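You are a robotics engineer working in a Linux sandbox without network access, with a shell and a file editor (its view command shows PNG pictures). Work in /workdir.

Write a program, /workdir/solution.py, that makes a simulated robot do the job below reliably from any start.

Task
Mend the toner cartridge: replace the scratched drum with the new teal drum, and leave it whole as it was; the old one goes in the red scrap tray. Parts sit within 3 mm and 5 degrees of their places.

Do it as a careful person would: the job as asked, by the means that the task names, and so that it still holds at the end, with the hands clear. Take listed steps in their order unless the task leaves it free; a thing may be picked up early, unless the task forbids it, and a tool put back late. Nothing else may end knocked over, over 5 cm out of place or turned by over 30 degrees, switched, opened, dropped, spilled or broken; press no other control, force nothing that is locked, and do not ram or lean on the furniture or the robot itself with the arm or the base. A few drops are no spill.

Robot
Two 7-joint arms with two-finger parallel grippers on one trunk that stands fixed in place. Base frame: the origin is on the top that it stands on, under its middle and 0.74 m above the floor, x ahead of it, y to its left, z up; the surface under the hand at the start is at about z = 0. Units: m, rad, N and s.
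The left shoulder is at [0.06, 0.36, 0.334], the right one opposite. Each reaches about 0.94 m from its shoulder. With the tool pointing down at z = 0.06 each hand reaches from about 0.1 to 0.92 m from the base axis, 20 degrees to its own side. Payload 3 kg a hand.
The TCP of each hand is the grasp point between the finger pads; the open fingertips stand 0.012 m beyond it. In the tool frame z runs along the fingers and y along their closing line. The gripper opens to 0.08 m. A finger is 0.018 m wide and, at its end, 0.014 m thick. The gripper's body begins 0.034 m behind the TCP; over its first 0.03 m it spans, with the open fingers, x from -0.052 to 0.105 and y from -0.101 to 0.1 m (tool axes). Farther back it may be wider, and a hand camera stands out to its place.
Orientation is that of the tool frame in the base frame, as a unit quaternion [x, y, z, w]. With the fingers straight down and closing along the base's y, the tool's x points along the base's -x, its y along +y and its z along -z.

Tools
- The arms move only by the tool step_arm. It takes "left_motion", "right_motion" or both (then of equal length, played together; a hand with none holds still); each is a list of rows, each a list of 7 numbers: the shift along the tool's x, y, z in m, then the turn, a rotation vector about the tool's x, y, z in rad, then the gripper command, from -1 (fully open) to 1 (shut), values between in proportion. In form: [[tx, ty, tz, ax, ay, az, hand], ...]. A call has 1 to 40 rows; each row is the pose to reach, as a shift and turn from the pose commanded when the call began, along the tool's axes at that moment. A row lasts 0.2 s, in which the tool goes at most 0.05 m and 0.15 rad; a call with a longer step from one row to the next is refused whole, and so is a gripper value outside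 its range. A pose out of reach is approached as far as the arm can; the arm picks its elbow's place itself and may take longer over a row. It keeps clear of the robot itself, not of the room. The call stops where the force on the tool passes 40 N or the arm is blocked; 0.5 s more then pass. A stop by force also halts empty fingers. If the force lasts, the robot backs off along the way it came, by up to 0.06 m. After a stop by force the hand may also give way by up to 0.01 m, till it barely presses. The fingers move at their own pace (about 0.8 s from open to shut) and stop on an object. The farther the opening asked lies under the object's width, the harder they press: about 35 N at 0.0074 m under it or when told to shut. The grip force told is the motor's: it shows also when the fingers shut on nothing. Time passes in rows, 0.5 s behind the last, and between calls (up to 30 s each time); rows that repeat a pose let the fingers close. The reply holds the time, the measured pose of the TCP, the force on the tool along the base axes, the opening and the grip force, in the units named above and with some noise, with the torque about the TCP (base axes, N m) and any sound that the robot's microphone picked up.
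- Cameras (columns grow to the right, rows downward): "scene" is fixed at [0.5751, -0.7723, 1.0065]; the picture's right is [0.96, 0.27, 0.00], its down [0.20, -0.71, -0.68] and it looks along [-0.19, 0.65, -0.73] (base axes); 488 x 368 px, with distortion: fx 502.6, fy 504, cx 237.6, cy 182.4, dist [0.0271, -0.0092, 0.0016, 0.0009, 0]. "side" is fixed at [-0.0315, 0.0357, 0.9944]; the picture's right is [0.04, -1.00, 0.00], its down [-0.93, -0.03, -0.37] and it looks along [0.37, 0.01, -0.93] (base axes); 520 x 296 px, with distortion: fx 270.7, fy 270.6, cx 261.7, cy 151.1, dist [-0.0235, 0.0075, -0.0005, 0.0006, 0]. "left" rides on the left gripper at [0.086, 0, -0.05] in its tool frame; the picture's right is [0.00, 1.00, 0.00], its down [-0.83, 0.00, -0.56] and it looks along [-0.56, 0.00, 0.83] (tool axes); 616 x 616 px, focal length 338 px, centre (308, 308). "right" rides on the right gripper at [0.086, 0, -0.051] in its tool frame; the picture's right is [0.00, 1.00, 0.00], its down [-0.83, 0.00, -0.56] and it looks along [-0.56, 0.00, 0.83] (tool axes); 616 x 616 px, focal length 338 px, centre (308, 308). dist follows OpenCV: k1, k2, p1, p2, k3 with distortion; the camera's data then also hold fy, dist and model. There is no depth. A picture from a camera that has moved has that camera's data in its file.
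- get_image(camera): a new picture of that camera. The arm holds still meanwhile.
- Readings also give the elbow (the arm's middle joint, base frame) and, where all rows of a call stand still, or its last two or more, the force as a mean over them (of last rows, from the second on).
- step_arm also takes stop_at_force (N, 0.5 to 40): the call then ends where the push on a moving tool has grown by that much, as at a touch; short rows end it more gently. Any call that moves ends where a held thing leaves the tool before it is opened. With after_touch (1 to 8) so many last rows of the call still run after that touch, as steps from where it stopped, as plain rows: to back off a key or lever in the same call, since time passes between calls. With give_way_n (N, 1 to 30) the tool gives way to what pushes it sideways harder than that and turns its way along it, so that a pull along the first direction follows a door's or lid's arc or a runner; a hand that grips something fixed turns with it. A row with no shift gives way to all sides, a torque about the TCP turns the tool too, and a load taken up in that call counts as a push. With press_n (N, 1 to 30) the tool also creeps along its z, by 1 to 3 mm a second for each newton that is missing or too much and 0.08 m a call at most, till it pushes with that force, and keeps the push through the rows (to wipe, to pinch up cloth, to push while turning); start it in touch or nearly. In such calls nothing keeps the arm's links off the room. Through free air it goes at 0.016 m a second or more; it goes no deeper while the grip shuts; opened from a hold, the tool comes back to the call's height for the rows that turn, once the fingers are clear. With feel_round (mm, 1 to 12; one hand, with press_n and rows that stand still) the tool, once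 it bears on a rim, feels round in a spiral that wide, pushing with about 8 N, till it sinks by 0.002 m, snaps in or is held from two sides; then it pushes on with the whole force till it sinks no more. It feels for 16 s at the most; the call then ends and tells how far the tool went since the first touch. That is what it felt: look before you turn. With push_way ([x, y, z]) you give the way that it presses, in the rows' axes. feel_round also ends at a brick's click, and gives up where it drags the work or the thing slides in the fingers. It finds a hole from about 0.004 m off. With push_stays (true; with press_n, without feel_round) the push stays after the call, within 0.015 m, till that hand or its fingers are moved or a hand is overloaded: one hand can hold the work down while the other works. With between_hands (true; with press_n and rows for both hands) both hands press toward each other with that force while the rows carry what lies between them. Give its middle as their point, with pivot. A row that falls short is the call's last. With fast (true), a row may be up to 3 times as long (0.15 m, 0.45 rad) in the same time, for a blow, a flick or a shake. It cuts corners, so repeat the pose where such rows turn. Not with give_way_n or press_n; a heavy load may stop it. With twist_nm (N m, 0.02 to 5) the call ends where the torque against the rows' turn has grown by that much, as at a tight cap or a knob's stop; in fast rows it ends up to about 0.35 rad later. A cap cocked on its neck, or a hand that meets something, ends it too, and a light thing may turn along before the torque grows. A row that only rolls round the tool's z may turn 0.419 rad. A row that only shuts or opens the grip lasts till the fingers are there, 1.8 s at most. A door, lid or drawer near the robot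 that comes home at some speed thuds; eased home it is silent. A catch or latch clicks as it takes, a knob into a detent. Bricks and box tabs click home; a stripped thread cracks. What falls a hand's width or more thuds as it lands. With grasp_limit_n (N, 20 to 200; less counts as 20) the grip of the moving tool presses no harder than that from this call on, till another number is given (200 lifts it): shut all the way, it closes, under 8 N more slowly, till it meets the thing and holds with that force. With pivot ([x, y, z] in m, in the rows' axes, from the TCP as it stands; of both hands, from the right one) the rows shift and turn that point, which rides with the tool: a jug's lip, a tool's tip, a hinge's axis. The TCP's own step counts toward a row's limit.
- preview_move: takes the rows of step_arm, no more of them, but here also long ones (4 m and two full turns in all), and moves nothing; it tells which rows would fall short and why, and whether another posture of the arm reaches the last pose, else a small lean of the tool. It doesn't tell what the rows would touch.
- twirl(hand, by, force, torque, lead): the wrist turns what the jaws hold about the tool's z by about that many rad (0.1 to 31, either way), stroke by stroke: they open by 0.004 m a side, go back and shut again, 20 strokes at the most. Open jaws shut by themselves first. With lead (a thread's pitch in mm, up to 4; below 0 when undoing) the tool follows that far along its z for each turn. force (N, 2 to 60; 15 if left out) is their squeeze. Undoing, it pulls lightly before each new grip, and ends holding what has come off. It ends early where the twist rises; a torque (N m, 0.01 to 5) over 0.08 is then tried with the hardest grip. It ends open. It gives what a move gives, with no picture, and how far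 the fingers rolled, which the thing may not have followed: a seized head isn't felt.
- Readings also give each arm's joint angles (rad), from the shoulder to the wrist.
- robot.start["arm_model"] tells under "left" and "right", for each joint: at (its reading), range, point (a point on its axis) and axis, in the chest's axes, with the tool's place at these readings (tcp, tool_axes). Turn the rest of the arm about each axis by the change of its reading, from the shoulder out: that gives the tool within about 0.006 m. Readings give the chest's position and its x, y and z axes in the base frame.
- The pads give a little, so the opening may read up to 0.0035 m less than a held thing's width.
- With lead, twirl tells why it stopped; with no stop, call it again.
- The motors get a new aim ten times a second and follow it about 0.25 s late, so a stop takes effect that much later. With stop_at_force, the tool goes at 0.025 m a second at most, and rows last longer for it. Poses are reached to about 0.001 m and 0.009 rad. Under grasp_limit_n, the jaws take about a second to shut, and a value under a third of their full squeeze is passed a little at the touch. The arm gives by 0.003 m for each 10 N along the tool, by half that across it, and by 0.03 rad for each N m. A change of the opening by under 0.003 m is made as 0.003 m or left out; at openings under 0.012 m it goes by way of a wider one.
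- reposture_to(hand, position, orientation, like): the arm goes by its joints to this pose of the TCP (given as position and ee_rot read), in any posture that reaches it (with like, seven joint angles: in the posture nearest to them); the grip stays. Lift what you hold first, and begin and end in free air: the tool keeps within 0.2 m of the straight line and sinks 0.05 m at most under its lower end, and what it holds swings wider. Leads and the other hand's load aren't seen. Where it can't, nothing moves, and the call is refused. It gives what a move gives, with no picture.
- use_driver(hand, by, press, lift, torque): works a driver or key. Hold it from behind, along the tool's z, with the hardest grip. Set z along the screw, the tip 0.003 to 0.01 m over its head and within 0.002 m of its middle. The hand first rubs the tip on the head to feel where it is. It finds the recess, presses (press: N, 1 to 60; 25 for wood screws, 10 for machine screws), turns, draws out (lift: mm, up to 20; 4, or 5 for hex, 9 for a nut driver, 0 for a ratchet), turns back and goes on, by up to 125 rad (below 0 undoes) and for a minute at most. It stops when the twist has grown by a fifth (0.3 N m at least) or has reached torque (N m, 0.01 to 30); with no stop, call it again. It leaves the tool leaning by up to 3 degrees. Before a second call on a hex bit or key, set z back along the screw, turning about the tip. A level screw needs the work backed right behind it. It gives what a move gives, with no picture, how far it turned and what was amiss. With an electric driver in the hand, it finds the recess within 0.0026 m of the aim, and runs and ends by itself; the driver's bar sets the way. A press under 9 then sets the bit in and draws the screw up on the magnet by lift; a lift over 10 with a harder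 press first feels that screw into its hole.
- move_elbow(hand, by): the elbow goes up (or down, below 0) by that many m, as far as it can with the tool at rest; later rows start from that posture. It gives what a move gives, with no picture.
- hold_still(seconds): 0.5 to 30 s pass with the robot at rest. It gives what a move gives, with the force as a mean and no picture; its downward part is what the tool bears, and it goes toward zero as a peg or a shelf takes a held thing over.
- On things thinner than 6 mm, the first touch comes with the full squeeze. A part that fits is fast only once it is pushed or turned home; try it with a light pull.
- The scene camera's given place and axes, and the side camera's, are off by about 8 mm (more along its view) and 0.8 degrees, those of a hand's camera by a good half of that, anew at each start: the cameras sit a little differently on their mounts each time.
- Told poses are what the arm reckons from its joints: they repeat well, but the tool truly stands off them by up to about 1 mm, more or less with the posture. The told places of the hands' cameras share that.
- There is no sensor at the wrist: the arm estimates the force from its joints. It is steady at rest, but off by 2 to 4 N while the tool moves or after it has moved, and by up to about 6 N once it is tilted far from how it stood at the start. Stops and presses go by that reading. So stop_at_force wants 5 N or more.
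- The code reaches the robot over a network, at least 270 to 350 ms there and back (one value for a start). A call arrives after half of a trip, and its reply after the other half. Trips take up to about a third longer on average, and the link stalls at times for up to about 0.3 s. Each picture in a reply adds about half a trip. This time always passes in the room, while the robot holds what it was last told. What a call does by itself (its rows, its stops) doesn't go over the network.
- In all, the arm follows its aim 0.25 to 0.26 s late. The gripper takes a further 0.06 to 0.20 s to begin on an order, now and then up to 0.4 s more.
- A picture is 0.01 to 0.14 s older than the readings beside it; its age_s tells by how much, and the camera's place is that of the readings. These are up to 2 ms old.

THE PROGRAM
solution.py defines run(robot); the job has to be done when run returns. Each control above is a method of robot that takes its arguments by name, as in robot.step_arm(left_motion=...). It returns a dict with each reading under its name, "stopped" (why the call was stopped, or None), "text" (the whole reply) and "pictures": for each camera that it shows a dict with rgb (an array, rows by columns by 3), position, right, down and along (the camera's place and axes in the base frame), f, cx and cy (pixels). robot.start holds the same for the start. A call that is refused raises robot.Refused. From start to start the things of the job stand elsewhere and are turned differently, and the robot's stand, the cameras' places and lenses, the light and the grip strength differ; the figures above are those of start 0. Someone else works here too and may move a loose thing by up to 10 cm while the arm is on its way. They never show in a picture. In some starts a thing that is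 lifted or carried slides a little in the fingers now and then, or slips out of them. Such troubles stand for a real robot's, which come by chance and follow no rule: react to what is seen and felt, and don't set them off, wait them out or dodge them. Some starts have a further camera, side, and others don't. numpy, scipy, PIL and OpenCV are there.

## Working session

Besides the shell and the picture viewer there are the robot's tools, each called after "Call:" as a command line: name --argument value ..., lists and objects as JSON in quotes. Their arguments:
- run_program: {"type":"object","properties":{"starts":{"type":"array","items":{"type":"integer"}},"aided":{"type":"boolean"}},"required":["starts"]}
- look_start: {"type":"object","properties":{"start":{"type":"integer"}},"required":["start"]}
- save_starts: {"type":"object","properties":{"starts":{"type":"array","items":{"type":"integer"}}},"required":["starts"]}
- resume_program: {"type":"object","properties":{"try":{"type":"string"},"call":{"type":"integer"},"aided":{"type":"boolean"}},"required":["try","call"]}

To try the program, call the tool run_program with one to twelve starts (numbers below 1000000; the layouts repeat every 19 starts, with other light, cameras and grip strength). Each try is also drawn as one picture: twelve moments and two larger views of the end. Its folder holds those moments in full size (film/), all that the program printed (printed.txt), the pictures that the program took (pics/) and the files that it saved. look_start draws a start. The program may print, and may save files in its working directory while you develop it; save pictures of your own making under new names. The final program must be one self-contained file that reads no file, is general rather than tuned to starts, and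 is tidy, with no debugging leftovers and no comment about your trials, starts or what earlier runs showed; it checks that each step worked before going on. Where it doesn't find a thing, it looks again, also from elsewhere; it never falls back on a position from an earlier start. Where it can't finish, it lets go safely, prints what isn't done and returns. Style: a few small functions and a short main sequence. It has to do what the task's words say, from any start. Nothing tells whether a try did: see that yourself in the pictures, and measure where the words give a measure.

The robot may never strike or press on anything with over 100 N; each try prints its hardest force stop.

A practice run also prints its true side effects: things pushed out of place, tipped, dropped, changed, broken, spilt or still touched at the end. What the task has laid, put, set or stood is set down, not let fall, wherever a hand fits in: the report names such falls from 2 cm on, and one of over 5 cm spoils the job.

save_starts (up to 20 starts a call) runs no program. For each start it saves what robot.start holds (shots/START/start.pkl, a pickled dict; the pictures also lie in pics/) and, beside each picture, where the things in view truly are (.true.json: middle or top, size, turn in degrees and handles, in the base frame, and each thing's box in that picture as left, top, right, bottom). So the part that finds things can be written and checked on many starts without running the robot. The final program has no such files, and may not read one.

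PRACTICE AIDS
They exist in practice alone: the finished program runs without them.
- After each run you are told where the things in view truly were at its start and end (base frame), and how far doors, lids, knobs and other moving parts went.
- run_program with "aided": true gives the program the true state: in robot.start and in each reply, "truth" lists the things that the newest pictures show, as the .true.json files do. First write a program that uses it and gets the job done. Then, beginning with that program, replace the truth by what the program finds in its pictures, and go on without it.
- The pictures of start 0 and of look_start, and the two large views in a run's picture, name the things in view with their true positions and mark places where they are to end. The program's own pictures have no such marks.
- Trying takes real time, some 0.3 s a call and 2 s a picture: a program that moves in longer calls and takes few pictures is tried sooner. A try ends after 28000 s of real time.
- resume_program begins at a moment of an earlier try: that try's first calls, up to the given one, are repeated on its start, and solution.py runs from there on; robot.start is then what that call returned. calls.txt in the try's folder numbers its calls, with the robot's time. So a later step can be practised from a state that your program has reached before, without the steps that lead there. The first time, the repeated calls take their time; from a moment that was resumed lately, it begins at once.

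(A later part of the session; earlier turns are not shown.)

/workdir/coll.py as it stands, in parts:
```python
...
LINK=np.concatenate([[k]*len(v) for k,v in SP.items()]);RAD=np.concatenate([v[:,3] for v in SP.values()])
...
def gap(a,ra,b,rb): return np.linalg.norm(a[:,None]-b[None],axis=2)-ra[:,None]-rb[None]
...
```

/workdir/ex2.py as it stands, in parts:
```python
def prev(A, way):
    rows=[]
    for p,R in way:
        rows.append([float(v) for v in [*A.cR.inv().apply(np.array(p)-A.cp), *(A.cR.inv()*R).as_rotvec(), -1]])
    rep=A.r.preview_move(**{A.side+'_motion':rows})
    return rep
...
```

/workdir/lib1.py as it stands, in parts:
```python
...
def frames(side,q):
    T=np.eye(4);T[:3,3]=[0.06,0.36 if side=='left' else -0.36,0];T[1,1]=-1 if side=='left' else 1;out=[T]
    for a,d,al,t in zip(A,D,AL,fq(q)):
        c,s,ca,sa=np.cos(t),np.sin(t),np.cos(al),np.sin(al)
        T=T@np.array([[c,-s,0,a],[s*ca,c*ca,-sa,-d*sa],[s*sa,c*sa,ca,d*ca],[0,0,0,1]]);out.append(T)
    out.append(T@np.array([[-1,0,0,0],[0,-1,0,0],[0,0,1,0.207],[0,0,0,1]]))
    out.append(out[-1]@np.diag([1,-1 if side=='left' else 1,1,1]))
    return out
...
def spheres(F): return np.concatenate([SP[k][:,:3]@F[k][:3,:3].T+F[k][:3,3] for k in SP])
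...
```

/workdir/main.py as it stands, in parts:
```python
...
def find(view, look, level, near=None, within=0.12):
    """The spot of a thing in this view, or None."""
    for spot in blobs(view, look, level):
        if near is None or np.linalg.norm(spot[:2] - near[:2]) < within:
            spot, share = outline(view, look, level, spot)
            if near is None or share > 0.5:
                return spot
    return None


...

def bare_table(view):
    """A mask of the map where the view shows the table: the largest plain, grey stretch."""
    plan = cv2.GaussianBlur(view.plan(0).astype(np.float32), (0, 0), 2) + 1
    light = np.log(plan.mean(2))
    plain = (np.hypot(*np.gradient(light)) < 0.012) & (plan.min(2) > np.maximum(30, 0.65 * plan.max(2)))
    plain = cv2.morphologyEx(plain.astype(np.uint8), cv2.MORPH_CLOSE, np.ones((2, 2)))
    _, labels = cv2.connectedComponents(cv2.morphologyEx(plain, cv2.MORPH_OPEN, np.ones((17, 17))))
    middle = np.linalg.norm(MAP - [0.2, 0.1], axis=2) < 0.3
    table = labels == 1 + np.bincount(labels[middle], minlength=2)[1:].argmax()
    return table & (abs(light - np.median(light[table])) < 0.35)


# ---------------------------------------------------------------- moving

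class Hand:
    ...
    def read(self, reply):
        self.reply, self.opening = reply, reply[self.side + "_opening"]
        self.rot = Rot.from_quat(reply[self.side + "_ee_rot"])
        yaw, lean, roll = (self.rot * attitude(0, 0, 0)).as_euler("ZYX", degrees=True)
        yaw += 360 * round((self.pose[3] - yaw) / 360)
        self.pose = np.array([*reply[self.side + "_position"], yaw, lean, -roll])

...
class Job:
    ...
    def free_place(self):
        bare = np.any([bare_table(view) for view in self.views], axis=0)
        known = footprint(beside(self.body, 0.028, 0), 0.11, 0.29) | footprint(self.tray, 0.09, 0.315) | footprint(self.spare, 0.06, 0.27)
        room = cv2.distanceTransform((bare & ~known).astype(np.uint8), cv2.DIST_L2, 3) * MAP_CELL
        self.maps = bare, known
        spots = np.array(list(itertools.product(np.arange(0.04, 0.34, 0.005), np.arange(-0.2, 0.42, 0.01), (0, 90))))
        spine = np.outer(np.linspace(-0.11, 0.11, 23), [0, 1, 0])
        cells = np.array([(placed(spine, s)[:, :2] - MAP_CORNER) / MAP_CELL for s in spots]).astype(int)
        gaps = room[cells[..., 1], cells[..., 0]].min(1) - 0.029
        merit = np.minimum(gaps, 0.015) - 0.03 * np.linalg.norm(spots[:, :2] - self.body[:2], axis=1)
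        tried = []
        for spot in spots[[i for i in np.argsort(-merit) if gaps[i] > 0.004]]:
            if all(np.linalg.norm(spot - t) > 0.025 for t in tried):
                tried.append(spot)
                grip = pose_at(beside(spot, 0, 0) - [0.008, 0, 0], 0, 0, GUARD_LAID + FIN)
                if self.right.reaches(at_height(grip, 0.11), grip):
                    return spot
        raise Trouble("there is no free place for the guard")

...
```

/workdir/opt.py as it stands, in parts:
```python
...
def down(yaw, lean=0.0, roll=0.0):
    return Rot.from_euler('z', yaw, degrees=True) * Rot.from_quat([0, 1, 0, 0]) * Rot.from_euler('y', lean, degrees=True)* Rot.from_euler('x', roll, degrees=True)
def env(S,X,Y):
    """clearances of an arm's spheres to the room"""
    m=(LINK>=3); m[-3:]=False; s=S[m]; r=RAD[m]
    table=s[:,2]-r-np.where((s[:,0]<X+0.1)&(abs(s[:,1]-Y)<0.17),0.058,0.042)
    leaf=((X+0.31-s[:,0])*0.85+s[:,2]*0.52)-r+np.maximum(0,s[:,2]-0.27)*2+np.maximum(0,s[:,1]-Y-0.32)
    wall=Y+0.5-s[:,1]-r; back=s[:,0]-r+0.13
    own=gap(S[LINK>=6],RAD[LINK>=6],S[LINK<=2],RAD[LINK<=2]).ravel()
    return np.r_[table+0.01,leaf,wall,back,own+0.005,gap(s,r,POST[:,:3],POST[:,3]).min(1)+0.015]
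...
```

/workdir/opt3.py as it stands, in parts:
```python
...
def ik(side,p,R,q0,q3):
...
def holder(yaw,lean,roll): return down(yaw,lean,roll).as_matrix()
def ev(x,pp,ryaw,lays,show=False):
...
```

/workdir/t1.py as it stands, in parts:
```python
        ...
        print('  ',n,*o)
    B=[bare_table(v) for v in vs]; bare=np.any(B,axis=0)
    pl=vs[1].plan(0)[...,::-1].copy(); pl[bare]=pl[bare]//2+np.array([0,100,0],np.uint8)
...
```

View /workdir/view/m.png

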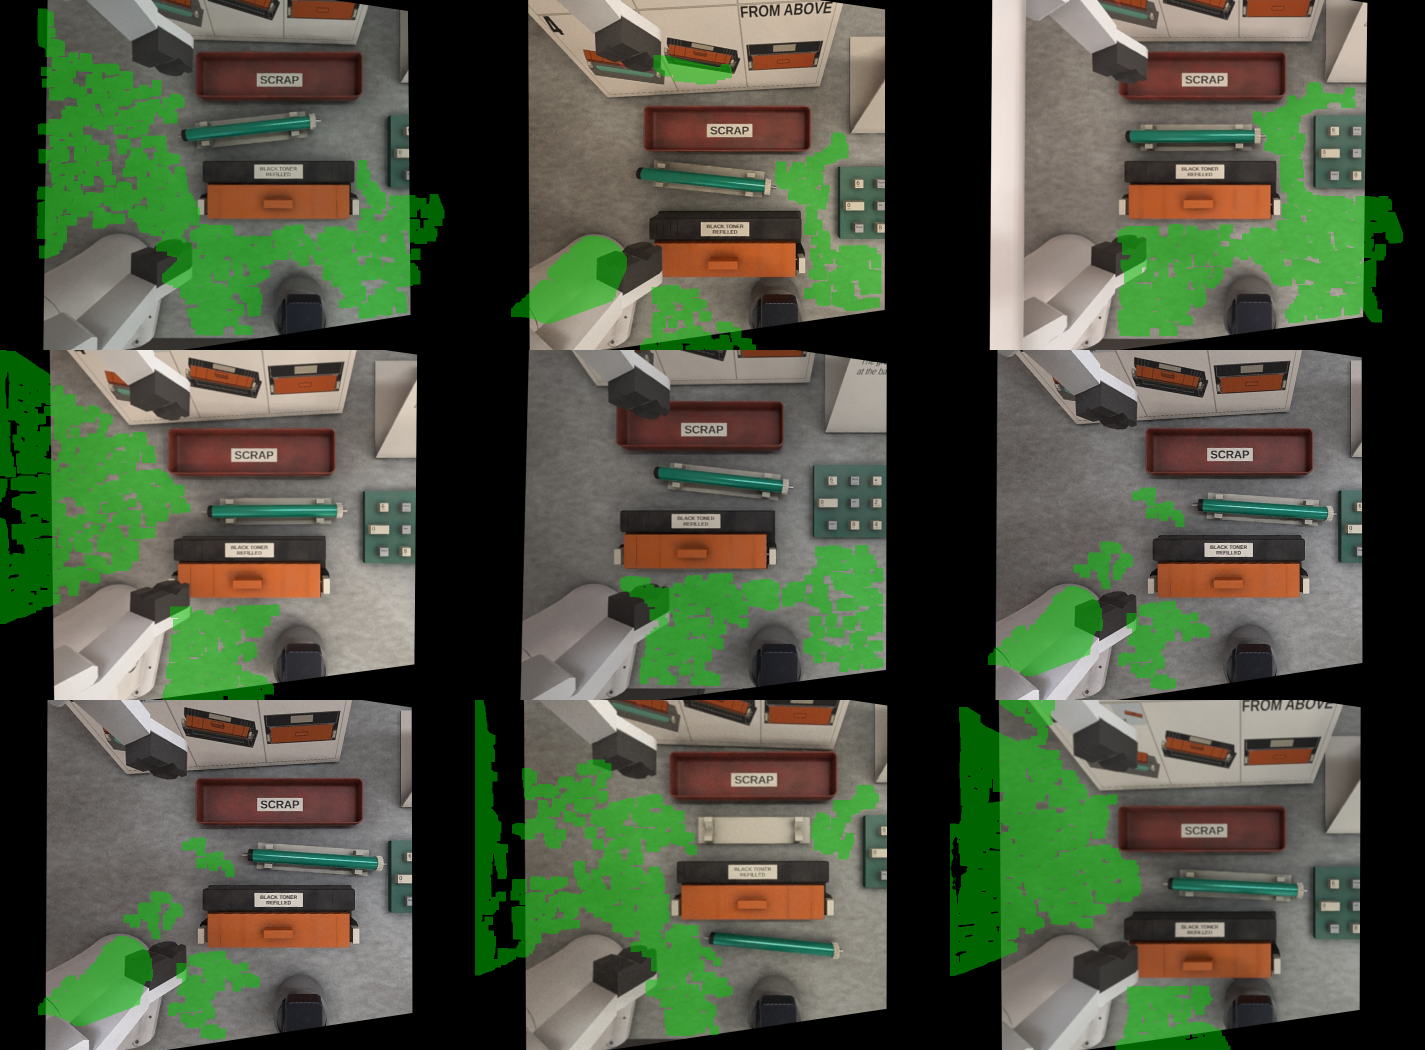

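```bash
cd /workdir && python3 - <<'EOF'
s=open('main.py').read()
a=s.index('def bare_table'); b=s.index('# ---------------------------------------------------------------- moving')
s=s[:a]+'''def bare_table(views):
    """A mask of the map where the table is bare: grey, without edges, and of the same grain in two views."""
    def blur(image, sigma):
        return cv2.GaussianBlur(image, (0, 0), sigma)

    grains = []
    for view in views:
        plan = blur(view.plan(0).astype(np.float32), 1.5) + 1
        light = np.log(plan.mean(2))
        plain = (np.hypot(*np.gradient(light)) < 0.035) & (plan.min(2) > np.maximum(30, 0.65 * plan.max(2)))
        plain = cv2.morphologyEx(plain.astype(np.uint8), cv2.MORPH_OPEN, np.ones((15, 15)))
        grain = np.clip(light - blur(light, 3), -0.02, 0.02) * plain
        grains.append((grain / np.sqrt(blur(grain ** 2, 10) + 1e-6), plain > 0))
    return np.any([(blur(a * b, 10) > 0.45) & plain_a & plain_b for (a, plain_a), (b, plain_b) in itertools.combinations(grains, 2)], axis=0)


'''+s[b:]
s=s.replace("np.any([bare_table(view) for view in self.views], axis=0)","bare_table(self.views)")
open('main.py','w').write(s)
t=open('t1.py').read()
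t=t.replace("B=[bare_table(v) for v in vs]; bare=np.any(B,axis=0)","t0=time.time(); bare=bare_table(vs); print('T',time.time()-t0)")
open('t1.py','w').write(t)
EOF
python3 t1.py | grep '^T'
```

```text
T 0.5836153030395508
T 0.5689034461975098
T 0.5757439136505127
T 0.5791149139404297
T 0.5696048736572266
T 0.5774259567260742
T 0.5721457004547119
T 0.5857822895050049
```

View /workdir/view/m.png

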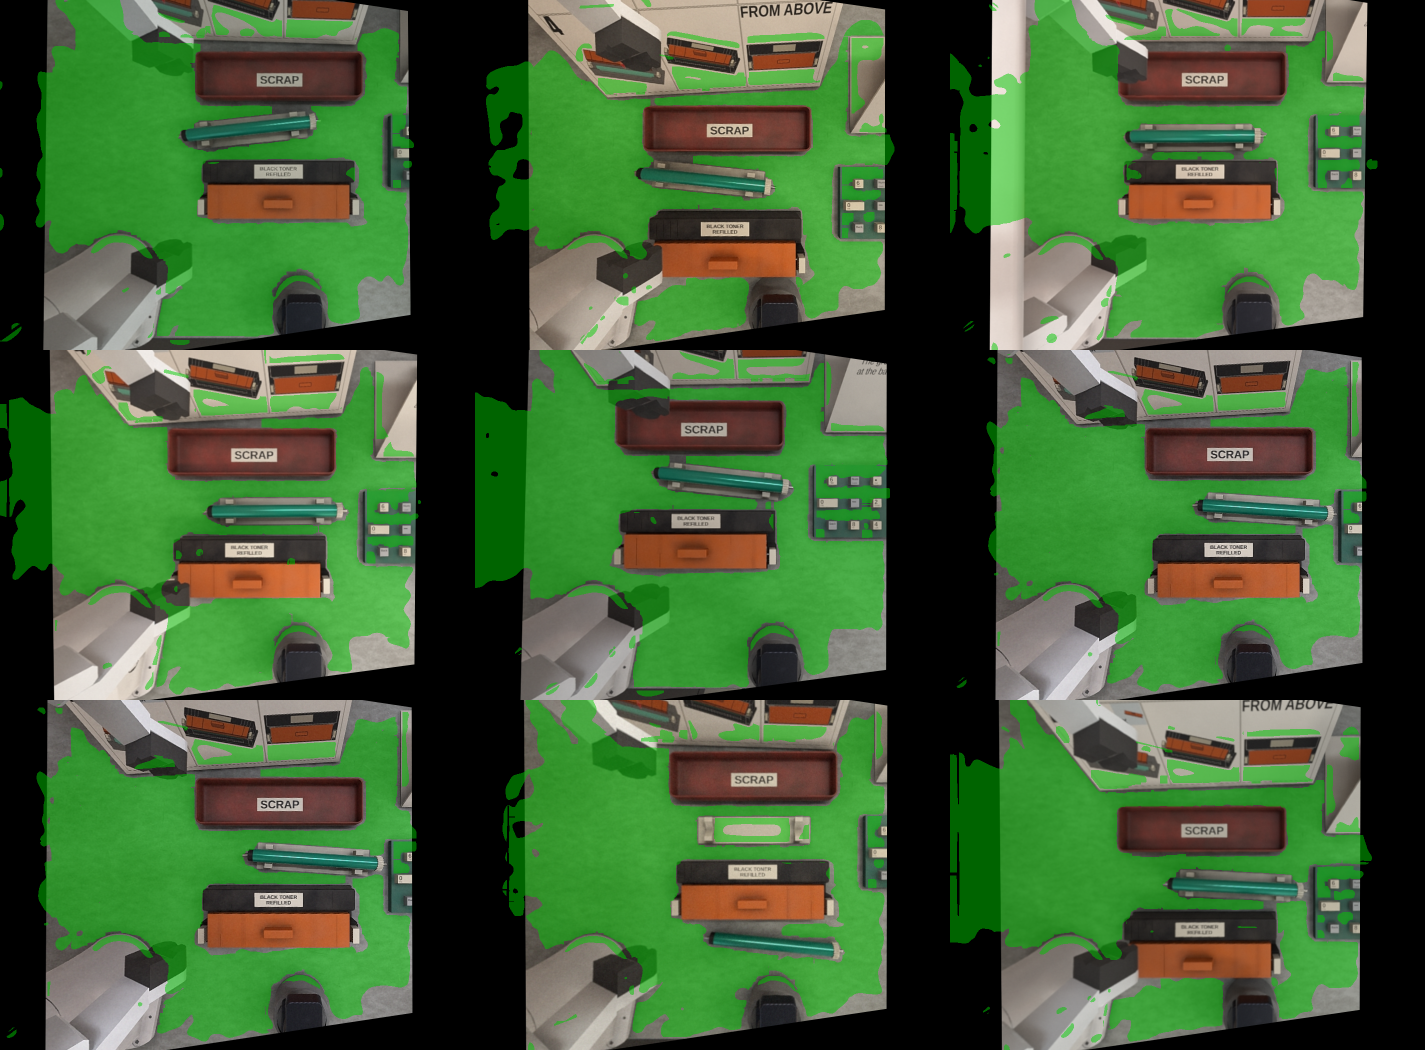

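```bash
cd /workdir && cat > dev.py <<'EOF'


# ---- development wrapper
import pickle as _pk, inspect as _in, traceback as _tb
_run = run
class _Spy:
    def __init__(s, r):
        s._r, s.start, s.log, s.n, s.pics = r, r.start, [], 0, []
    def __getattr__(s, name):
        def call(**k):
            rep = getattr(s._r, name)(**k); s.n += 1
            st = '>'.join([f.function for f in _in.stack(0)[1:] if f.function not in ('run', '_run', '<module>', 'play', '<genexpr>', '_run_code', '_run_module_as_main')][::-1])
            e = {a: b for a, b in rep.items() if a != 'pictures'}; e.update(n=s.n, call=name, stack=st, opts={a: b for a, b in k.items() if 'motion' not in a}, side='left' if 'left_motion' in k else 'right')
            s.log.append(e)
            if name == 'get_image':
                p = dict(rep['pictures'][k['camera']]); p['truth'] = rep.get('truth'); p['n'] = s.n; p['stack'] = st; s.pics.append(p)
            return rep
        return call
def run(robot):
    s = _Spy(robot); jobs = []
    init = Job.__init__
    def spy_init(self, r): jobs.append(self); init(self, r)
    Job.__init__ = spy_init
    try: _run(s)
    except Exception: print(_tb.format_exc()[-900:])
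    _pk.dump(dict(log=s.log, pics=s.pics, mount=getattr(jobs[0], 'mount', None) if jobs else None), open('log.pkl', 'wb'))
EOF
cat > lg.py <<'EOF'
import pickle,sys,numpy as np,re
from scipy.spatial.transform import Rotation as Rot
np.set_printoptions(precision=1,suppress=True,linewidth=250)
SH={'drum guard':'G','bearing cap':'C','scratched drum':'O','new teal drum':'N','refilled toner cartridge':'B','red scrap tray':'T','drum cradle':'K'}
def show(run,lo=0,hi=999):
    d=pickle.load(open(run+'/log.pkl','rb')); prev={}
    for e in d['log']:
        ch=[]
        cnt={}
        for t in e.get('truth',[]) or []:
            if t['name'] in SH:
                k=SH[t['name']]; cnt[k]=cnt.get(k,0)+1; v=(*t['centre'],t['yaw'],t.get('tilt',0))
                if v not in prev.get(k,[]): ch.append(f"{k}{np.array(v[:3])*1000} {t['yaw']:.0f}/{t.get('tilt',0):.0f}")
        for k in cnt: prev[k]=[(*t['centre'],t['yaw'],t.get('tilt',0)) for t in e['truth'] if SH.get(t['name'])==k]
        if not lo<=e['n']<=hi: continue
        st='>'.join(x[:9] for x in e['stack'].split('>') if x not in('run_path','_run_module_code'))
        if e['call']=='preview_move': print(e['n'],st,'OK' if 'every row' in e['text'] else e['text'][30:150]); continue
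        s=e['side']
        if s+'_position' not in e: print(e['n'],st,*ch); continue
        snd=[l for l in e['text'].split('\n') if 'heard' in l]
        print(e['n'],f"{e['time']:.0f}s",st,s[0].upper(),np.array(e[s+'_position'])*1000,f"o{e[s+'_opening']*1000:.1f} F{np.round(e[s+'_force']).astype(int)}",*snd,('STOP '+str(e['stopped'])[:50]) if e['stopped'] else '',*ch)
if __name__=='__main__': show(sys.argv[1],*map(int,sys.argv[2:]))
EOF
sed -i 's/if near is None or share > 0.5:/if near is None or share > 0.5 or look is TRAY:/' main.py
cat main.py dev.py > solution.py
```

```text
(no output)
```

Call:
run_program --starts '[0]' --aided true

```text
start 0: the program ran to its end; ended at 118 s after 66 calls; force stops 0; side effects: tc bearing1 is still touched; picture: runs/025_start0/film.png
truly, at the start (base frame, m): new teal drum middle [0.338, 0.096, 0.026], turned -84.0 degrees; bearing cap middle [0.198, 0.173, 0.046], turned -90.0 degrees; bearing cap middle [0.198, -0.093, 0.046], turned -90.0 degrees; drum guard middle [0.207, 0.04, 0.057], turned -90.0 degrees; scratched drum middle [0.198, 0.04, 0.034], turned -90.0 degrees; tray top [0.438, 0.04, 0.004], turned -90.0 degrees; cartridge leaflet middle [0.611, 0.096, 0.133], turned -92.0 degrees; key chart middle [0.529, -0.41, 0.133], turned -90.0 degrees; red scrap tray middle [0.438, 0.04, 0.015], turned -90.0 degrees; drum cradle middle [0.338, 0.096, 0.012], turned -84.0 degrees; six key cap middle [0.334, -0.208, 0.014], turned -90.0 degrees; lock key cap middle [0.334, -0.25, 0.014], turned -90.0 degrees
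truly, at the end (base frame, m): new teal drum middle [0.338, 0.096, 0.026], turned -84.0 degrees; bearing cap middle [0.199, 0.172, 0.046], turned -90.0 degrees; bearing cap middle [0.199, -0.094, 0.046], turned -90.0 degrees; drum guard middle [0.105, 0.12, 0.015], turned -90.0 degrees; scratched drum middle [0.198, 0.039, 0.034], turned -90.0 degrees; tray top [0.438, 0.04, 0.004], turned -90.0 degrees; refilled toner cartridge middle [0.227, 0.039, 0.025], turned -90.0 degrees; drum cradle middle [0.338, 0.096, 0.012], turned -84.0 degrees; red scrap tray middle [0.438, 0.04, 0.015], turned -90.0 degrees; zero key cap middle [0.292, -0.2, 0.014], turned -90.0 degrees; back key cap middle [0.25, -0.208, 0.014], turned -90.0 degrees; six key cap middle [0.334, -0.208, 0.014], turned -90.0 degrees; minus key cap middle [0.292, -0.25, 0.014], turned -90.0 degrees; eight key cap middle [0.25, -0.25, 0.014], turned -90.0 degrees; key drying rack middle [0.296, -0.25, 0.007], turned -90.0 degrees; lock key cap middle [0.334, -0.25, 0.014], turned -90.0 degrees
Not done: the left hand cannot reach its place
```

```bash
cd /workdir && ls runs/025_start0; python3 lg.py runs/025_start0; python3 - <<'EOF'
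import pickle
d=pickle.load(open('/workdir/runs/025_start0/log.pkl','rb'))
for e in d['log'][-7:]: print(e['left_joint angles'],e['right_joint angles'])
print(d['log'][-5]['text'])
EOF
```

```text
calls.txt
film
film.png
log.pkl
pics
printed.txt
solution.py
1 2s survey>move L [562.  321.8 400.5] o80.0 F[-2 -2  0]  N[338.  96.  26.] -84/0 C[198. 173.  46.] -90/0 C[198. -93.  46.] -90/0 G[207.  40.  57.] -90/0 O[198.  40.  34.] -90/0 T[438.  40.  15.] -90/0
2 3s survey>move R [ 651.5 -131.   399.9] o80.0 F[-1  2  1] 
3 5s survey>move L [500.6 399.7 449.6] o0.0 F[ 0 -1  1] 
4 8s survey>travel>move R [360.1  50.9 281. ] o80.0 F[1 1 1]  K[338.  96.  12.] -84/0 B[226.  40.  25.] -90/0
5 survey>picture
6 13s survey>travel>move R [280.1  78.9 299.5] o80.0 F[2 1 0] 
7 survey>picture
8 18s survey>travel>move R [260.3  49.7 279.4] o80.0 F[-1  1  3] 
9 survey>picture
10 23s survey>travel>move R [279.8   0.8 170.5] o80.0 F[-1 -1  2] 
11 survey>picture
12 25s survey>travel>move R [199.8  79.7 140.2] o80.0 F[0 0 1] 
13 survey>picture
14 29s survey>travel>move R [300.6 250.2 249.3] o80.0 F[-1 -1  1] 
15 survey>picture
16 33s find_cart>locate>look>travel>move R [259.2  39.5 158.9] o80.0 F[1 1 0] 
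17 find_cart>locate>look>picture
18 make_room>reaches OK
19 make_room>reaches OK
20 take_guar>free_plac>reaches OK
21 38s take_guar>grasp>travel>move R [206.5  41.1 101.6] o38.6 F[0 2 2] 
22 39s take_guar>grasp>settle>move R [207.9  41.1 102.8] o38.6 F[-1  1  0] 
23 40s take_guar>grasp>settle>move R [207.9  40.3 101.7] o38.6 F[-1  1  1] 
24 41s take_guar>grasp>settle>move R [206.7  41.1 102. ] o38.6 F[0 1 0] 
25 42s take_guar>grasp>settle>move R [206.8  39.6 101.7] o38.6 F[0 1 1] 
26 45s take_guar>grasp R [208.1  41.5  72.4] o38.6 F[-1  1  3] 
27 46s take_guar>grasp>settle>move R [207.5  40.   71.6] o38.6 F[-1  1  2] 
28 47s take_guar>grasp>settle>move R [206.7  41.5  72.6] o38.6 F[-1  0  1] 
29 48s take_guar>grasp>settle>move R [207.2  40.3  71.2] o38.6 F[-1  1  1] 
30 49s take_guar>grasp>settle>move R [207.   40.2  72.3] o38.6 F[-1  1  1] 
31 51s take_guar>grasp>jaws R [207.   40.3  72.2] o13.3 F[-1  1  1]  O[198.  40.  34.] -90/7 B[227.  40.  25.] -90/0
32 56s take_guar>pull_off>move L [266.6 153.6  80.2] o0.0 F[ 0 -2  4]  O[198.  40.  34.] -90/8
33 57s take_guar>pull_off>settle>move L [265.6 151.7  82.5] o0.0 F[-2 -3  4] 
34 58s take_guar>pull_off>settle>move L [264.3 152.4  82.2] o0.0 F[ 0 -3  2] 
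35 59s take_guar>pull_off>settle>move L [265.2 153.   81. ] o0.0 F[-1 -3  3]  O[198.  40.  34.] -90/9
36 60s take_guar>pull_off>settle>move L [265.9 151.9  82.2] o0.0 F[ 0 -2  3] 
37 64s take_guar>pull_off>lower L [264.9 152.   67.3] o0.0 F[-1 -4  4] STOP stopped in row 12 (left hand): the force on the to O[198.  40.  34.] -90/12
38 66s take_guar>pull_off L [265.1 152.   66.9] o0.0 F[-7 -2 28] 
39 68s take_guar>pull_off>move R [207.   40.3  86.3] o13.3 F[-1  1 -2] heard: pop  G[207.  40.  70.] -90/0 O[198.  40.  34.] -90/15
40 74s take_guar>pull_off>move L [498.9 398.3 445.7] o0.0 F[-1 -1  0] 
41 76s take_guar>set_down>travel>move R [105.2 120.5  48.5] o13.3 F[0 1 1]  G[105. 120.  33.] -90/0
42 77s take_guar>set_down>settle>move R [105.3 120.1  49.5] o13.3 F[0 1 0]  G[106. 120.  34.] -90/0
43 78s take_guar>set_down>settle>move R [104.6 119.5  49.1] o13.3 F[0 1 1]  G[105. 120.  34.] -90/0
44 79s take_guar>set_down>settle>move R [105.  119.8  49.2] o13.3 F[0 0 1]  G[105. 120.  33.] -90/0
45 80s take_guar>set_down>settle>move R [105.  119.7  49.2] o13.3 F[0 0 1] 
46 85s take_guar>set_down>lower R [104.7 120.7  30.1] o13.3 F[0 0 4] STOP stopped in row 15 (right hand): the force on the t G[105. 120.  15.] -90/0
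47 86s take_guar>release>jaws R [104.7 120.7  30.2] o23.2 F[0 1 1] 
48 88s take_guar>release>move R [105.5 120.   70.1] o23.2 F[-1  0  0] 
49 91s take_cap_>find_cart>locate>look>travel>move R [258.9  39.6 160.1] o79.8 F[-1  1  0] 
50 take_cap_>find_cart>locate>look>picture
51 94s take_cap_>grasp>travel>move R [198.4 171.3  86.3] o36.8 F[-1  0  1] 
52 95s take_cap_>grasp>settle>move R [197.9 172.   86.3] o36.8 F[-1  0  1] 
53 96s take_cap_>grasp>settle>move R [198.2 170.4  85.9] o36.8 F[-2  1  0] 
54 98s take_cap_>grasp>settle>move R [197.9 170.8  87.5] o36.8 F[-1  1  0] 
55 99s take_cap_>grasp>settle>move R [197.4 171.9  86.4] o36.8 F[0 0 0] 
56 101s take_cap_>grasp R [198.  171.3  56.7] o36.8 F[0 2 2] 
57 102s take_cap_>grasp>settle>move R [198.  171.3  56.4] o36.8 F[0 2 2] 
58 103s take_cap_>grasp>settle>move R [198.2 170.3  56.8] o36.8 F[0 4 2]  C[198. 172.  46.] -90/0 C[198. -94.  46.] -90/0 O[198.  39.  34.] -90/15 B[227.  39.  25.] -90/0
59 104s take_cap_>grasp>settle>move R [197.6 171.2  55.5] o36.8 F[0 2 1] 
60 106s take_cap_>grasp>settle>move R [198.8 171.1  56.8] o36.8 F[0 1 0] 
61 108s take_cap_>grasp>jaws R [198.7 171.5  57. ] o25.1 F[-1  3  0]  C[199. -94.  46.] -90/0
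62 113s take_cap_>pull_off>move L [283.8  -3.3 103.6] o0.0 F[-1 -3  3]  C[199. 172.  46.] -90/0
63 114s take_cap_>pull_off>settle>move L [283.7  -3.3 103.5] o0.0 F[-1 -3  2] 
64 116s take_cap_>pull_off>settle>move L [283.7  -3.3 103.5] o0.0 F[-1 -3  3] 
65 116s take_cap_>pull_off>settle>move L [283.7  -3.3 103.5] o0.0 F[-1 -3  3] 
66 118s take_cap_>pull_off>settle>move L [283.7  -3.3 103.5] o0.0 F[-1 -3  3] 
[-0.003, -0.384, -0.07, 2.178, -0.033, 1.34, -0.054] [0.93, 0.511, 0.286, 2.335, -0.504, 0.079, 0.086]
[-0.003, -0.384, -0.07, 2.178, -0.033, 1.34, -0.054] [0.911, 0.515, 0.304, 2.335, -0.497, 0.079, 0.075]
[0.482, 0.468, 0.374, 2.142, 0.265, 1.279, 0.253] [0.911, 0.515, 0.304, 2.335, -0.497, 0.082, 0.075]
[0.483, 0.468, 0.374, 2.142, 0.265, 1.279, 0.253] [0.911, 0.515, 0.304, 2.335, -0.497, 0.082, 0.075]
[0.483, 0.468, 0.374, 2.142, 0.265, 1.279, 0.253] [0.911, 0.515, 0.304, 2.335, -0.497, 0.082, 0.075]
[0.483, 0.468, 0.374, 2.142, 0.265, 1.279, 0.253] [0.911, 0.515, 0.304, 2.335, -0.497, 0.084, 0.075]
[0.483, 0.468, 0.374, 2.142, 0.265, 1.279, 0.253] [0.911, 0.515, 0.304, 2.335, -0.497, 0.084, 0.075]
time: 113.3
left_position: [0.2838, -0.0033, 0.1036]
left_ee_rot: [0.207, 0.894, 0.025, -0.398]
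left_force: [-0.6, -2.8, 2.6]
left_torque: [0.1, -0.25, -0.12]
left_opening: 0.0
left_grasp_force: 26.8
left_joint angles: [0.482, 0.468, 0.374, 2.142, 0.265, 1.279, 0.253]
left_elbow: [0.2332, 0.2349, 0.5811]
left hand out of reach, approached as far as the arm can: row 20 (row 20: the arm would meet the other arm; short by 0.03 m and 0.0 rad)
right_position: [0.1989, 0.1713, 0.057]
right_ee_rot: [0.702, -0.7, -0.094, -0.09]
right_force: [-0.4, 1.6, 0.3]
right_torque: [-0.04, -0.05, 0.07]
right_opening: 0.0251
right_grasp_force: 35.0
right_joint angles: [0.911, 0.515, 0.304, 2.335, -0.497, 0.082, 0.075]
right_elbow: [0.1781, -0.1679, 0.5699]
left joints allow a turn about the tool's z of: [1.047, 0.0]
chest position: [0.0001, -0.0, 0.334]
chest axes: [[1.0, 0.0, 0.0], [0.0, 1.0, 0.0], [0.0, 0.0, 1.0]]
```

```bash
cd /workdir && cat > t2.py <<'EOF'
from opt3 import *
import pickle
def rep(qL,qR):
    a,b=spheres(frames('left',qL)),spheres(frames('right',qR)); g=gap(a,RAD,b,RAD)
    out={}
    for i in range(9):
        for j in range(9):
            v=g[np.ix_(LINK==i,LINK==j)].min()
            if v<0.09: out[(i,j)]=round(v,3)
    print(sorted(out.items(),key=lambda x:x[1]))
d=pickle.load(open('runs/025_start0/log.pkl','rb'))
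for n in (37,38,62): e=d['log'][n-1]; rep(e['left_joint angles'],e['right_joint angles']); print(e['left_joint angles'],e['right_joint angles'])
EOF
OMP_NUM_THREADS=1 python3 t2.py; cat opt.py | head -40; ls runs/025_start0/film
```

```text
[((8, 7), np.float64(0.033)), ((8, 8), np.float64(0.033)), ((8, 6), np.float64(0.059)), ((5, 8), np.float64(0.069)), ((5, 6), np.float64(0.07)), ((7, 8), np.float64(0.073)), ((5, 7), np.float64(0.086))]
[0.211, 0.258, 0.297, 2.635, 0.545, 0.991, 0.55] [0.665, 0.258, 0.478, 2.618, -0.382, 0.318, -0.08]
[((8, 7), np.float64(0.032)), ((8, 8), np.float64(0.032)), ((8, 6), np.float64(0.06)), ((5, 8), np.float64(0.068)), ((5, 6), np.float64(0.071)), ((7, 8), np.float64(0.073)), ((5, 7), np.float64(0.086))]
[0.211, 0.265, 0.295, 2.63, 0.539, 0.998, 0.55] [0.665, 0.258, 0.478, 2.616, -0.382, 0.318, -0.08]
[((8, 6), np.float64(-0.001)), ((5, 5), np.float64(0.03)), ((8, 5), np.float64(0.036)), ((5, 4), np.float64(0.047)), ((8, 8), np.float64(0.07)), ((8, 7), np.float64(0.073)), ((7, 6), np.float64(0.083)), ((5, 6), np.float64(0.088))]
[0.482, 0.468, 0.374, 2.142, 0.265, 1.279, 0.253] [0.911, 0.515, 0.304, 2.335, -0.497, 0.082, 0.075]
from coll import *
np.set_printoptions(precision=2,suppress=True,linewidth=200)
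def down(yaw, lean=0.0, roll=0.0):
    return Rot.from_euler('z', yaw, degrees=True) * Rot.from_quat([0, 1, 0, 0]) * Rot.from_euler('y', lean, degrees=True)* Rot.from_euler('x', roll, degrees=True)
def env(S,X,Y):
    """clearances of an arm's spheres to the room"""
    m=(LINK>=3); m[-3:]=False; s=S[m]; r=RAD[m]
    table=s[:,2]-r-np.where((s[:,0]<X+0.1)&(abs(s[:,1]-Y)<0.17),0.058,0.042)
    leaf=((X+0.31-s[:,0])*0.85+s[:,2]*0.52)-r+np.maximum(0,s[:,2]-0.27)*2+np.maximum(0,s[:,1]-Y-0.32)
    wall=Y+0.5-s[:,1]-r; back=s[:,0]-r+0.13
    own=gap(S[LINK>=6],RAD[LINK>=6],S[LINK<=2],RAD[LINK<=2]).ravel()
    return np.r_[table+0.01,leaf,wall,back,own+0.005,gap(s,r,POST[:,:3],POST[:,3]).min(1)+0.015]
def both(qL,qR,X,Y):
    FL,FR=frames('left',qL),frames('right',qR);SL,SR=spheres(FL),spheres(FR)
    return FL[9],FR[9],np.r_[gap(SL,RAD,SR,RAD).min(1),env(SL,X,Y),env(SR,X,Y)]
def solve(X,Y,puller,pp,hp,q0,maxlean=20,holdlean=45,want=0.035):
    def f(q):
        TL,TR,c=both(q[:7],q[7:],X,Y); TP,TH=(TL,TR) if puller=='left' else (TR,TL)
        tip=TH[:3,3]+TH[:3,2]*0.012
        lp=np.degrees(np.arccos(np.clip(-TP[2,2],-1,1)));lh=np.degrees(np.arccos(np.clip(-TH[2,2],-1,1)))
        return np.r_[(TP[:3,3]-[X,Y,0]-pp)*300,TP[1:3,1]*50,(tip-[X,Y,0]-hp)*300,max(0,lp-maxlean),max(0,lh-holdlean),np.maximum(0,want-c)*60,TP[:2,2]*0.3,TH[:2,2]*0.2,q[[2,9]]*0.03,q[[4,11]]*0.03]
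    lo=np.tile(RG[:,0]+0.08,2);hi=np.tile(RG[:,1]-0.08,2)
    r=least_squares(f,np.clip(q0,lo+1e-3,hi-1e-3),bounds=(lo,hi),max_nfev=80)
    return r.x,r.cost
def desc(T):
    return f"z{T[:3,2]} x{T[:3,0]}"
def search(X,Y,puller,pp,hp,n=14,show=3,**k):
    rng=np.random.default_rng(0);out=[]
    for i in range(n):
        q0=np.r_[[1,0.1,0,2.7,0,0.4,-0.8],[1,0.2,0,2.5,0,0.4,-0.8]]+rng.normal(size=14)*np.tile([.4,.2,.5,.1,1.2,.3,1.6],2)
        out.append(solve(X,Y,puller,pp,hp,q0,**k))
    out.sort(key=lambda t:t[1]);last=None
    for q,c in out:
        if last is not None and abs(q-last).max()<0.3: continue
        last=q;TL,TR,cl=both(q[:7],q[7:],X,Y)
        print(f' cost {c:.2f} clr {cl.min():.3f} L',q[:7],desc(TL),'R',q[7:],desc(TR));show-=1
        if not show:break
GU=[0.002,0,0.071];CL=[0,0.133,0.058];CR=[0,-0.133,0.058]
if __name__=='__main__':
  for X,Y in[(0.198,0.04),(0.098,0.09)]:
00_0s.png
01_13s.png
02_18s.png
03_29s.png
04_40s.png
05_51s.png
06_57s.png
07_74s.png
08_85s.png
09_96s.png
10_102s.png
11_118s.png
```

View /workdir/runs/025_start0/film.png

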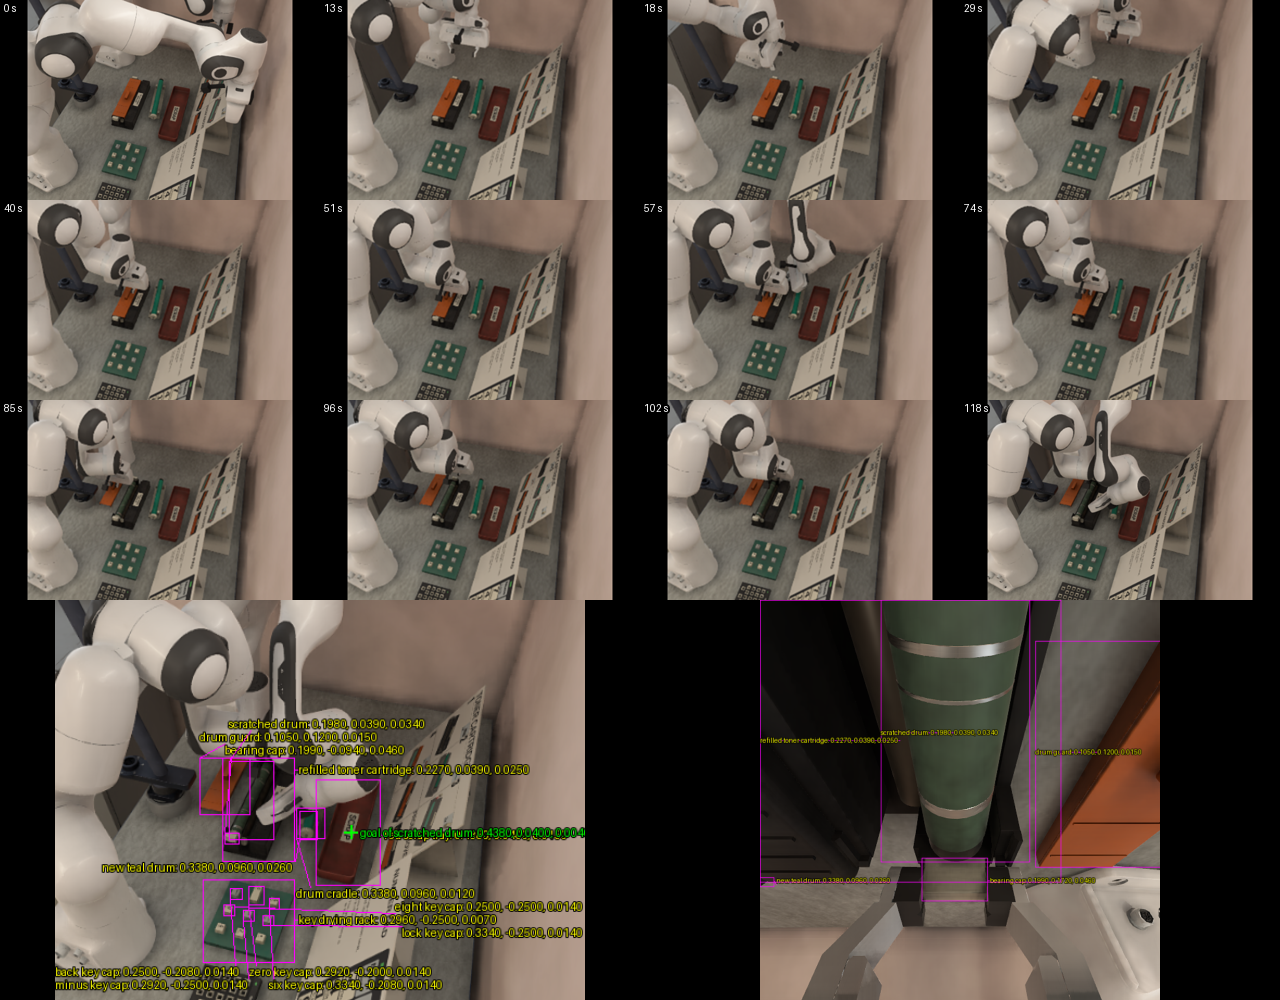

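```bash
cd /workdir && cat > t3.py <<'EOF'
from opt3 import *
for q3r in (-40,-20,0,30,60):
    print(q3r); ev(np.array([-36,-30,46,10,30,q3r,-15.]),np.array([0,0.133,0.057]),90,[(0.198,0.04),(0.198,0.11),(0.098,0.065),(0.148,0.09)],True)
EOF
OMP_NUM_THREADS=1 python3 t3.py; nproc
```

```text
-40
   (0.198, 0.04) 0.025 arm 0.059(link 8) env 0.025 lim 0.78 [0.58 0.51 0.3  2.19 0.31 1.18 0.22] [ 1.83  0.54 -0.4   2.25  1.09  0.25 -1.11]
   (0.198, 0.11) 0.023 arm 0.023(link 2) env 0.025 lim 0.67 [0.47 0.41 0.3  2.37 0.27 1.13 0.13] [ 1.8   0.66 -0.4   2.04  0.9   0.33 -0.9 ]
   (0.098, 0.065) -0.008 arm 0.059(link 8) env -0.007 lim 0.57 [0.72 0.36 0.3  2.46 0.49 1.04 0.18] [ 2.02  0.56 -0.4   2.24  1.    0.21 -0.84]
   (0.148, 0.09) 0.025 arm 0.036(link 2) env 0.025 lim 0.60 [0.59 0.37 0.3  2.43 0.38 1.08 0.15] [ 1.91  0.61 -0.4   2.14  0.95  0.27 -0.87]
-20
   (0.198, 0.04) 0.025 arm 0.059(link 8) env 0.025 lim 0.74 [0.58 0.51 0.3  2.19 0.31 1.18 0.22] [ 1.62  0.5  -0.2   2.28  0.89  0.16 -0.98]
   (0.198, 0.11) 0.025 arm 0.040(link 2) env 0.025 lim 0.67 [0.47 0.41 0.3  2.37 0.27 1.13 0.13] [ 1.6   0.62 -0.2   2.07  0.64  0.25 -0.73]
   (0.098, 0.065) 0.013 arm 0.055(link 8) env 0.014 lim 0.57 [0.72 0.36 0.3  2.46 0.49 1.04 0.18] [ 1.8   0.52 -0.2   2.28  0.72  0.12 -0.64]
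   (0.148, 0.09) 0.025 arm 0.056(link 0) env 0.025 lim 0.60 [0.59 0.37 0.3  2.43 0.38 1.08 0.15] [ 1.69  0.57 -0.2   2.18  0.68  0.18 -0.69]
0
   (0.198, 0.04) 0.025 arm 0.059(link 8) env 0.025 lim 0.67 [0.58 0.51 0.3  2.19 0.31 1.18 0.22] [ 1.38  0.48  0.    2.32  0.56  0.09 -0.74]
   (0.198, 0.11) 0.025 arm 0.042(link 8) env 0.025 lim 0.67 [0.47 0.41 0.3  2.37 0.27 1.13 0.13] [ 1.37  0.6   0.    2.11  0.28  0.19 -0.47]
   (0.098, 0.065) 0.018 arm 0.023(link 8) env 0.024 lim 0.57 [0.72 0.36 0.3  2.46 0.49 1.04 0.18] [ 1.53  0.49  0.    2.33  0.19  0.06 -0.23]
   (0.148, 0.09) 0.025 arm 0.034(link 8) env 0.025 lim 0.60 [0.59 0.37 0.3  2.43 0.38 1.08 0.15] [ 1.45  0.54  0.    2.22  0.26  0.13 -0.37]
30
   (0.198, 0.04) 0.002 arm 0.002(link 8) env 0.025 lim 0.66 [0.58 0.51 0.3  2.19 0.31 1.18 0.22] [ 0.92  0.52  0.3   2.33 -0.52  0.09  0.11]
   (0.198, 0.11) 0.005 arm 0.005(link 8) env 0.025 lim 0.67 [0.47 0.41 0.3  2.37 0.27 1.13 0.13] [ 0.99  0.63  0.3   2.1  -0.43  0.21  0.05]
   (0.098, 0.065) -0.010 arm -0.010(link 5) env 0.025 lim 0.57 [0.72 0.36 0.3  2.46 0.49 1.04 0.18] [ 1.09  0.54  0.3   2.27 -0.76  0.13  0.51]
   (0.148, 0.09) -0.004 arm -0.004(link 8) env 0.025 lim 0.60 [0.59 0.37 0.3  2.43 0.38 1.08 0.15] [ 1.04  0.58  0.3   2.19 -0.57  0.16  0.26]
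60
   (0.198, 0.04) -0.022 arm -0.022(link 5) env 0.025 lim 0.78 [0.58 0.51 0.3  2.19 0.31 1.18 0.22] [ 0.57  0.62  0.6   2.26 -1.06  0.23  0.49]
   (0.198, 0.11) -0.019 arm -0.019(link 5) env 0.025 lim 0.67 [0.47 0.41 0.3  2.37 0.27 1.13 0.13] [ 0.67  0.74  0.6   2.04 -0.93  0.34  0.39]
   (0.098, 0.065) -0.054 arm -0.054(link 5) env 0.025 lim 0.57 [0.72 0.36 0.3  2.46 0.49 1.04 0.18] [ 0.77  0.63  0.6   2.22 -1.15  0.28  0.76]
   (0.148, 0.09) -0.038 arm -0.038(link 5) env 0.025 lim 0.60 [0.59 0.37 0.3  2.43 0.38 1.08 0.15] [ 0.72  0.69  0.6   2.13 -1.03  0.31  0.57]
2
```

```bash
cd /workdir && cat > opt4.py <<'EOF'
from opt3 import *
LAY=[(0.198,0.04),(0.198,0.11),(0.098,0.06),(0.148,0.09)]
def ev2(x,pp,q3rs=(10,35,55),q3ls=(32,),show=False,lays=LAY):
    hy,yaw,lean,roll,rl=x; out=[]
    RL=holder(yaw,lean,roll); RR=down(90,rl).as_matrix()
    for X,Y in lays:
        tipz=0.05+0.009*abs(RL[2,0])+0.014*abs(RL[2,1])
        for q3l in q3ls:
            qL,eL=ik('left',np.array([X+0.059,Y+hy/1000,tipz])-RL[:,2]*0.012,RL,[0.5,0.3,0,2.5,0,1.0,0.5+np.radians(yaw+30)],q3l/100)
            SL=spheres(frames('left',qL)); en=env(SL,X,Y).min()+0.012
            for q3r in q3rs:
                qR,eR=ik('right',np.array([X,Y,0])+pp,RR,[1,0.2,0,2.5,0,0.5,-0.5],q3r/100)
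                g=gap(SL[LINK>=3],RAD[LINK>=3],spheres(frames('right',qR)),RAD)
                lim=np.minimum(qL-RG[:,0],RG[:,1]-qL).min()
                out.append(min(g.min(),en,lim*0.3)-10*(eL+eR))
                i,j=np.unravel_index(g.argmin(),g.shape)
                if show: print('  ',(X,Y),f'arm {g.min():.3f} ({LINK[LINK>=3][i]},{LINK[j]}) env {en:.3f} lim {lim:.2f}',qL,qR)
    return np.array(out)
if __name__=='__main__':
    name=sys.argv[1]; rlmax=float(sys.argv[2])
    pp,hr={'g':([0.009,0,0.071],(-110,110)),'l':([0,0.133,0.057],(-110,110)),'r':([0,-0.133,0.057],(-110,110))}[name]
    for hy,yaw in eval(sys.argv[3]):
        def f(x):
            o=np.minimum(ev2(x,np.array(pp)),0.045)
            return -(o.min()+0.5*o.mean())+max(0,hr[0]-x[0],x[0]-hr[1])*0.01+max(0,-15-x[4],x[4]-rlmax)*0.01+max(0,abs(x[2])-55)*0.01+1e-6*x[3]**2
        x0=np.array([hy,yaw,45,0,0.])
        r=minimize(f,x0,method='Nelder-Mead',options=dict(maxfev=260,initial_simplex=np.r_[[x0],x0+np.diag([20,20,8,10,-6])]))
        print(name,(hy,yaw),r.x,ev2(r.x,np.array(pp)).reshape(4,-1).round(3).tolist(),flush=True)
EOF
export OMP_NUM_THREADS=1; (timeout 500 python3 opt4.py l 15 "[(-40,-30),(-90,-50),(20,-20)]" > o1.txt &  timeout 500 python3 opt4.py l 0 "[(-40,-30),(-90,-50),(20,20)]" > o2.txt; wait); cat o1.txt o2.txt
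```

```text
l (-40, -30) [-41.2   13.68  52.73   1.98   1.37] [[0.035, 0.035, 0.035], [0.035, 0.035, 0.035], [0.035, 0.035, 0.035], [0.035, 0.035, 0.035]]
l (-90, -50) [-48.36  -4.99  50.93  19.43  -2.61] [[0.038, 0.037, 0.038], [0.037, 0.038, 0.038], [0.038, 0.038, 0.037], [0.037, 0.037, 0.037]]
l (20, -20) [  3.82 -25.92  51.13  22.67  11.85] [[0.037, 0.036, 0.037], [0.037, 0.037, 0.037], [0.037, 0.037, 0.037], [0.037, 0.037, 0.037]]
l (-40, -30) [-37.79 -11.36  50.19  21.32   0.  ] [[0.038, 0.038, 0.038], [0.038, 0.038, 0.038], [0.038, 0.038, 0.038], [0.038, 0.038, 0.038]]
l (-90, -50) [-37.6   -1.13  52.74  10.97  -3.14] [[0.036, 0.035, 0.036], [0.036, 0.036, 0.036], [0.036, 0.035, 0.035], [0.035, 0.036, 0.036]]
l (20, 20) [-44.4   35.65  52.03 -16.25  -0.  ] [[0.036, 0.036, 0.036], [0.036, 0.036, 0.036], [0.037, 0.036, 0.036], [0.036, 0.036, 0.036]]
```

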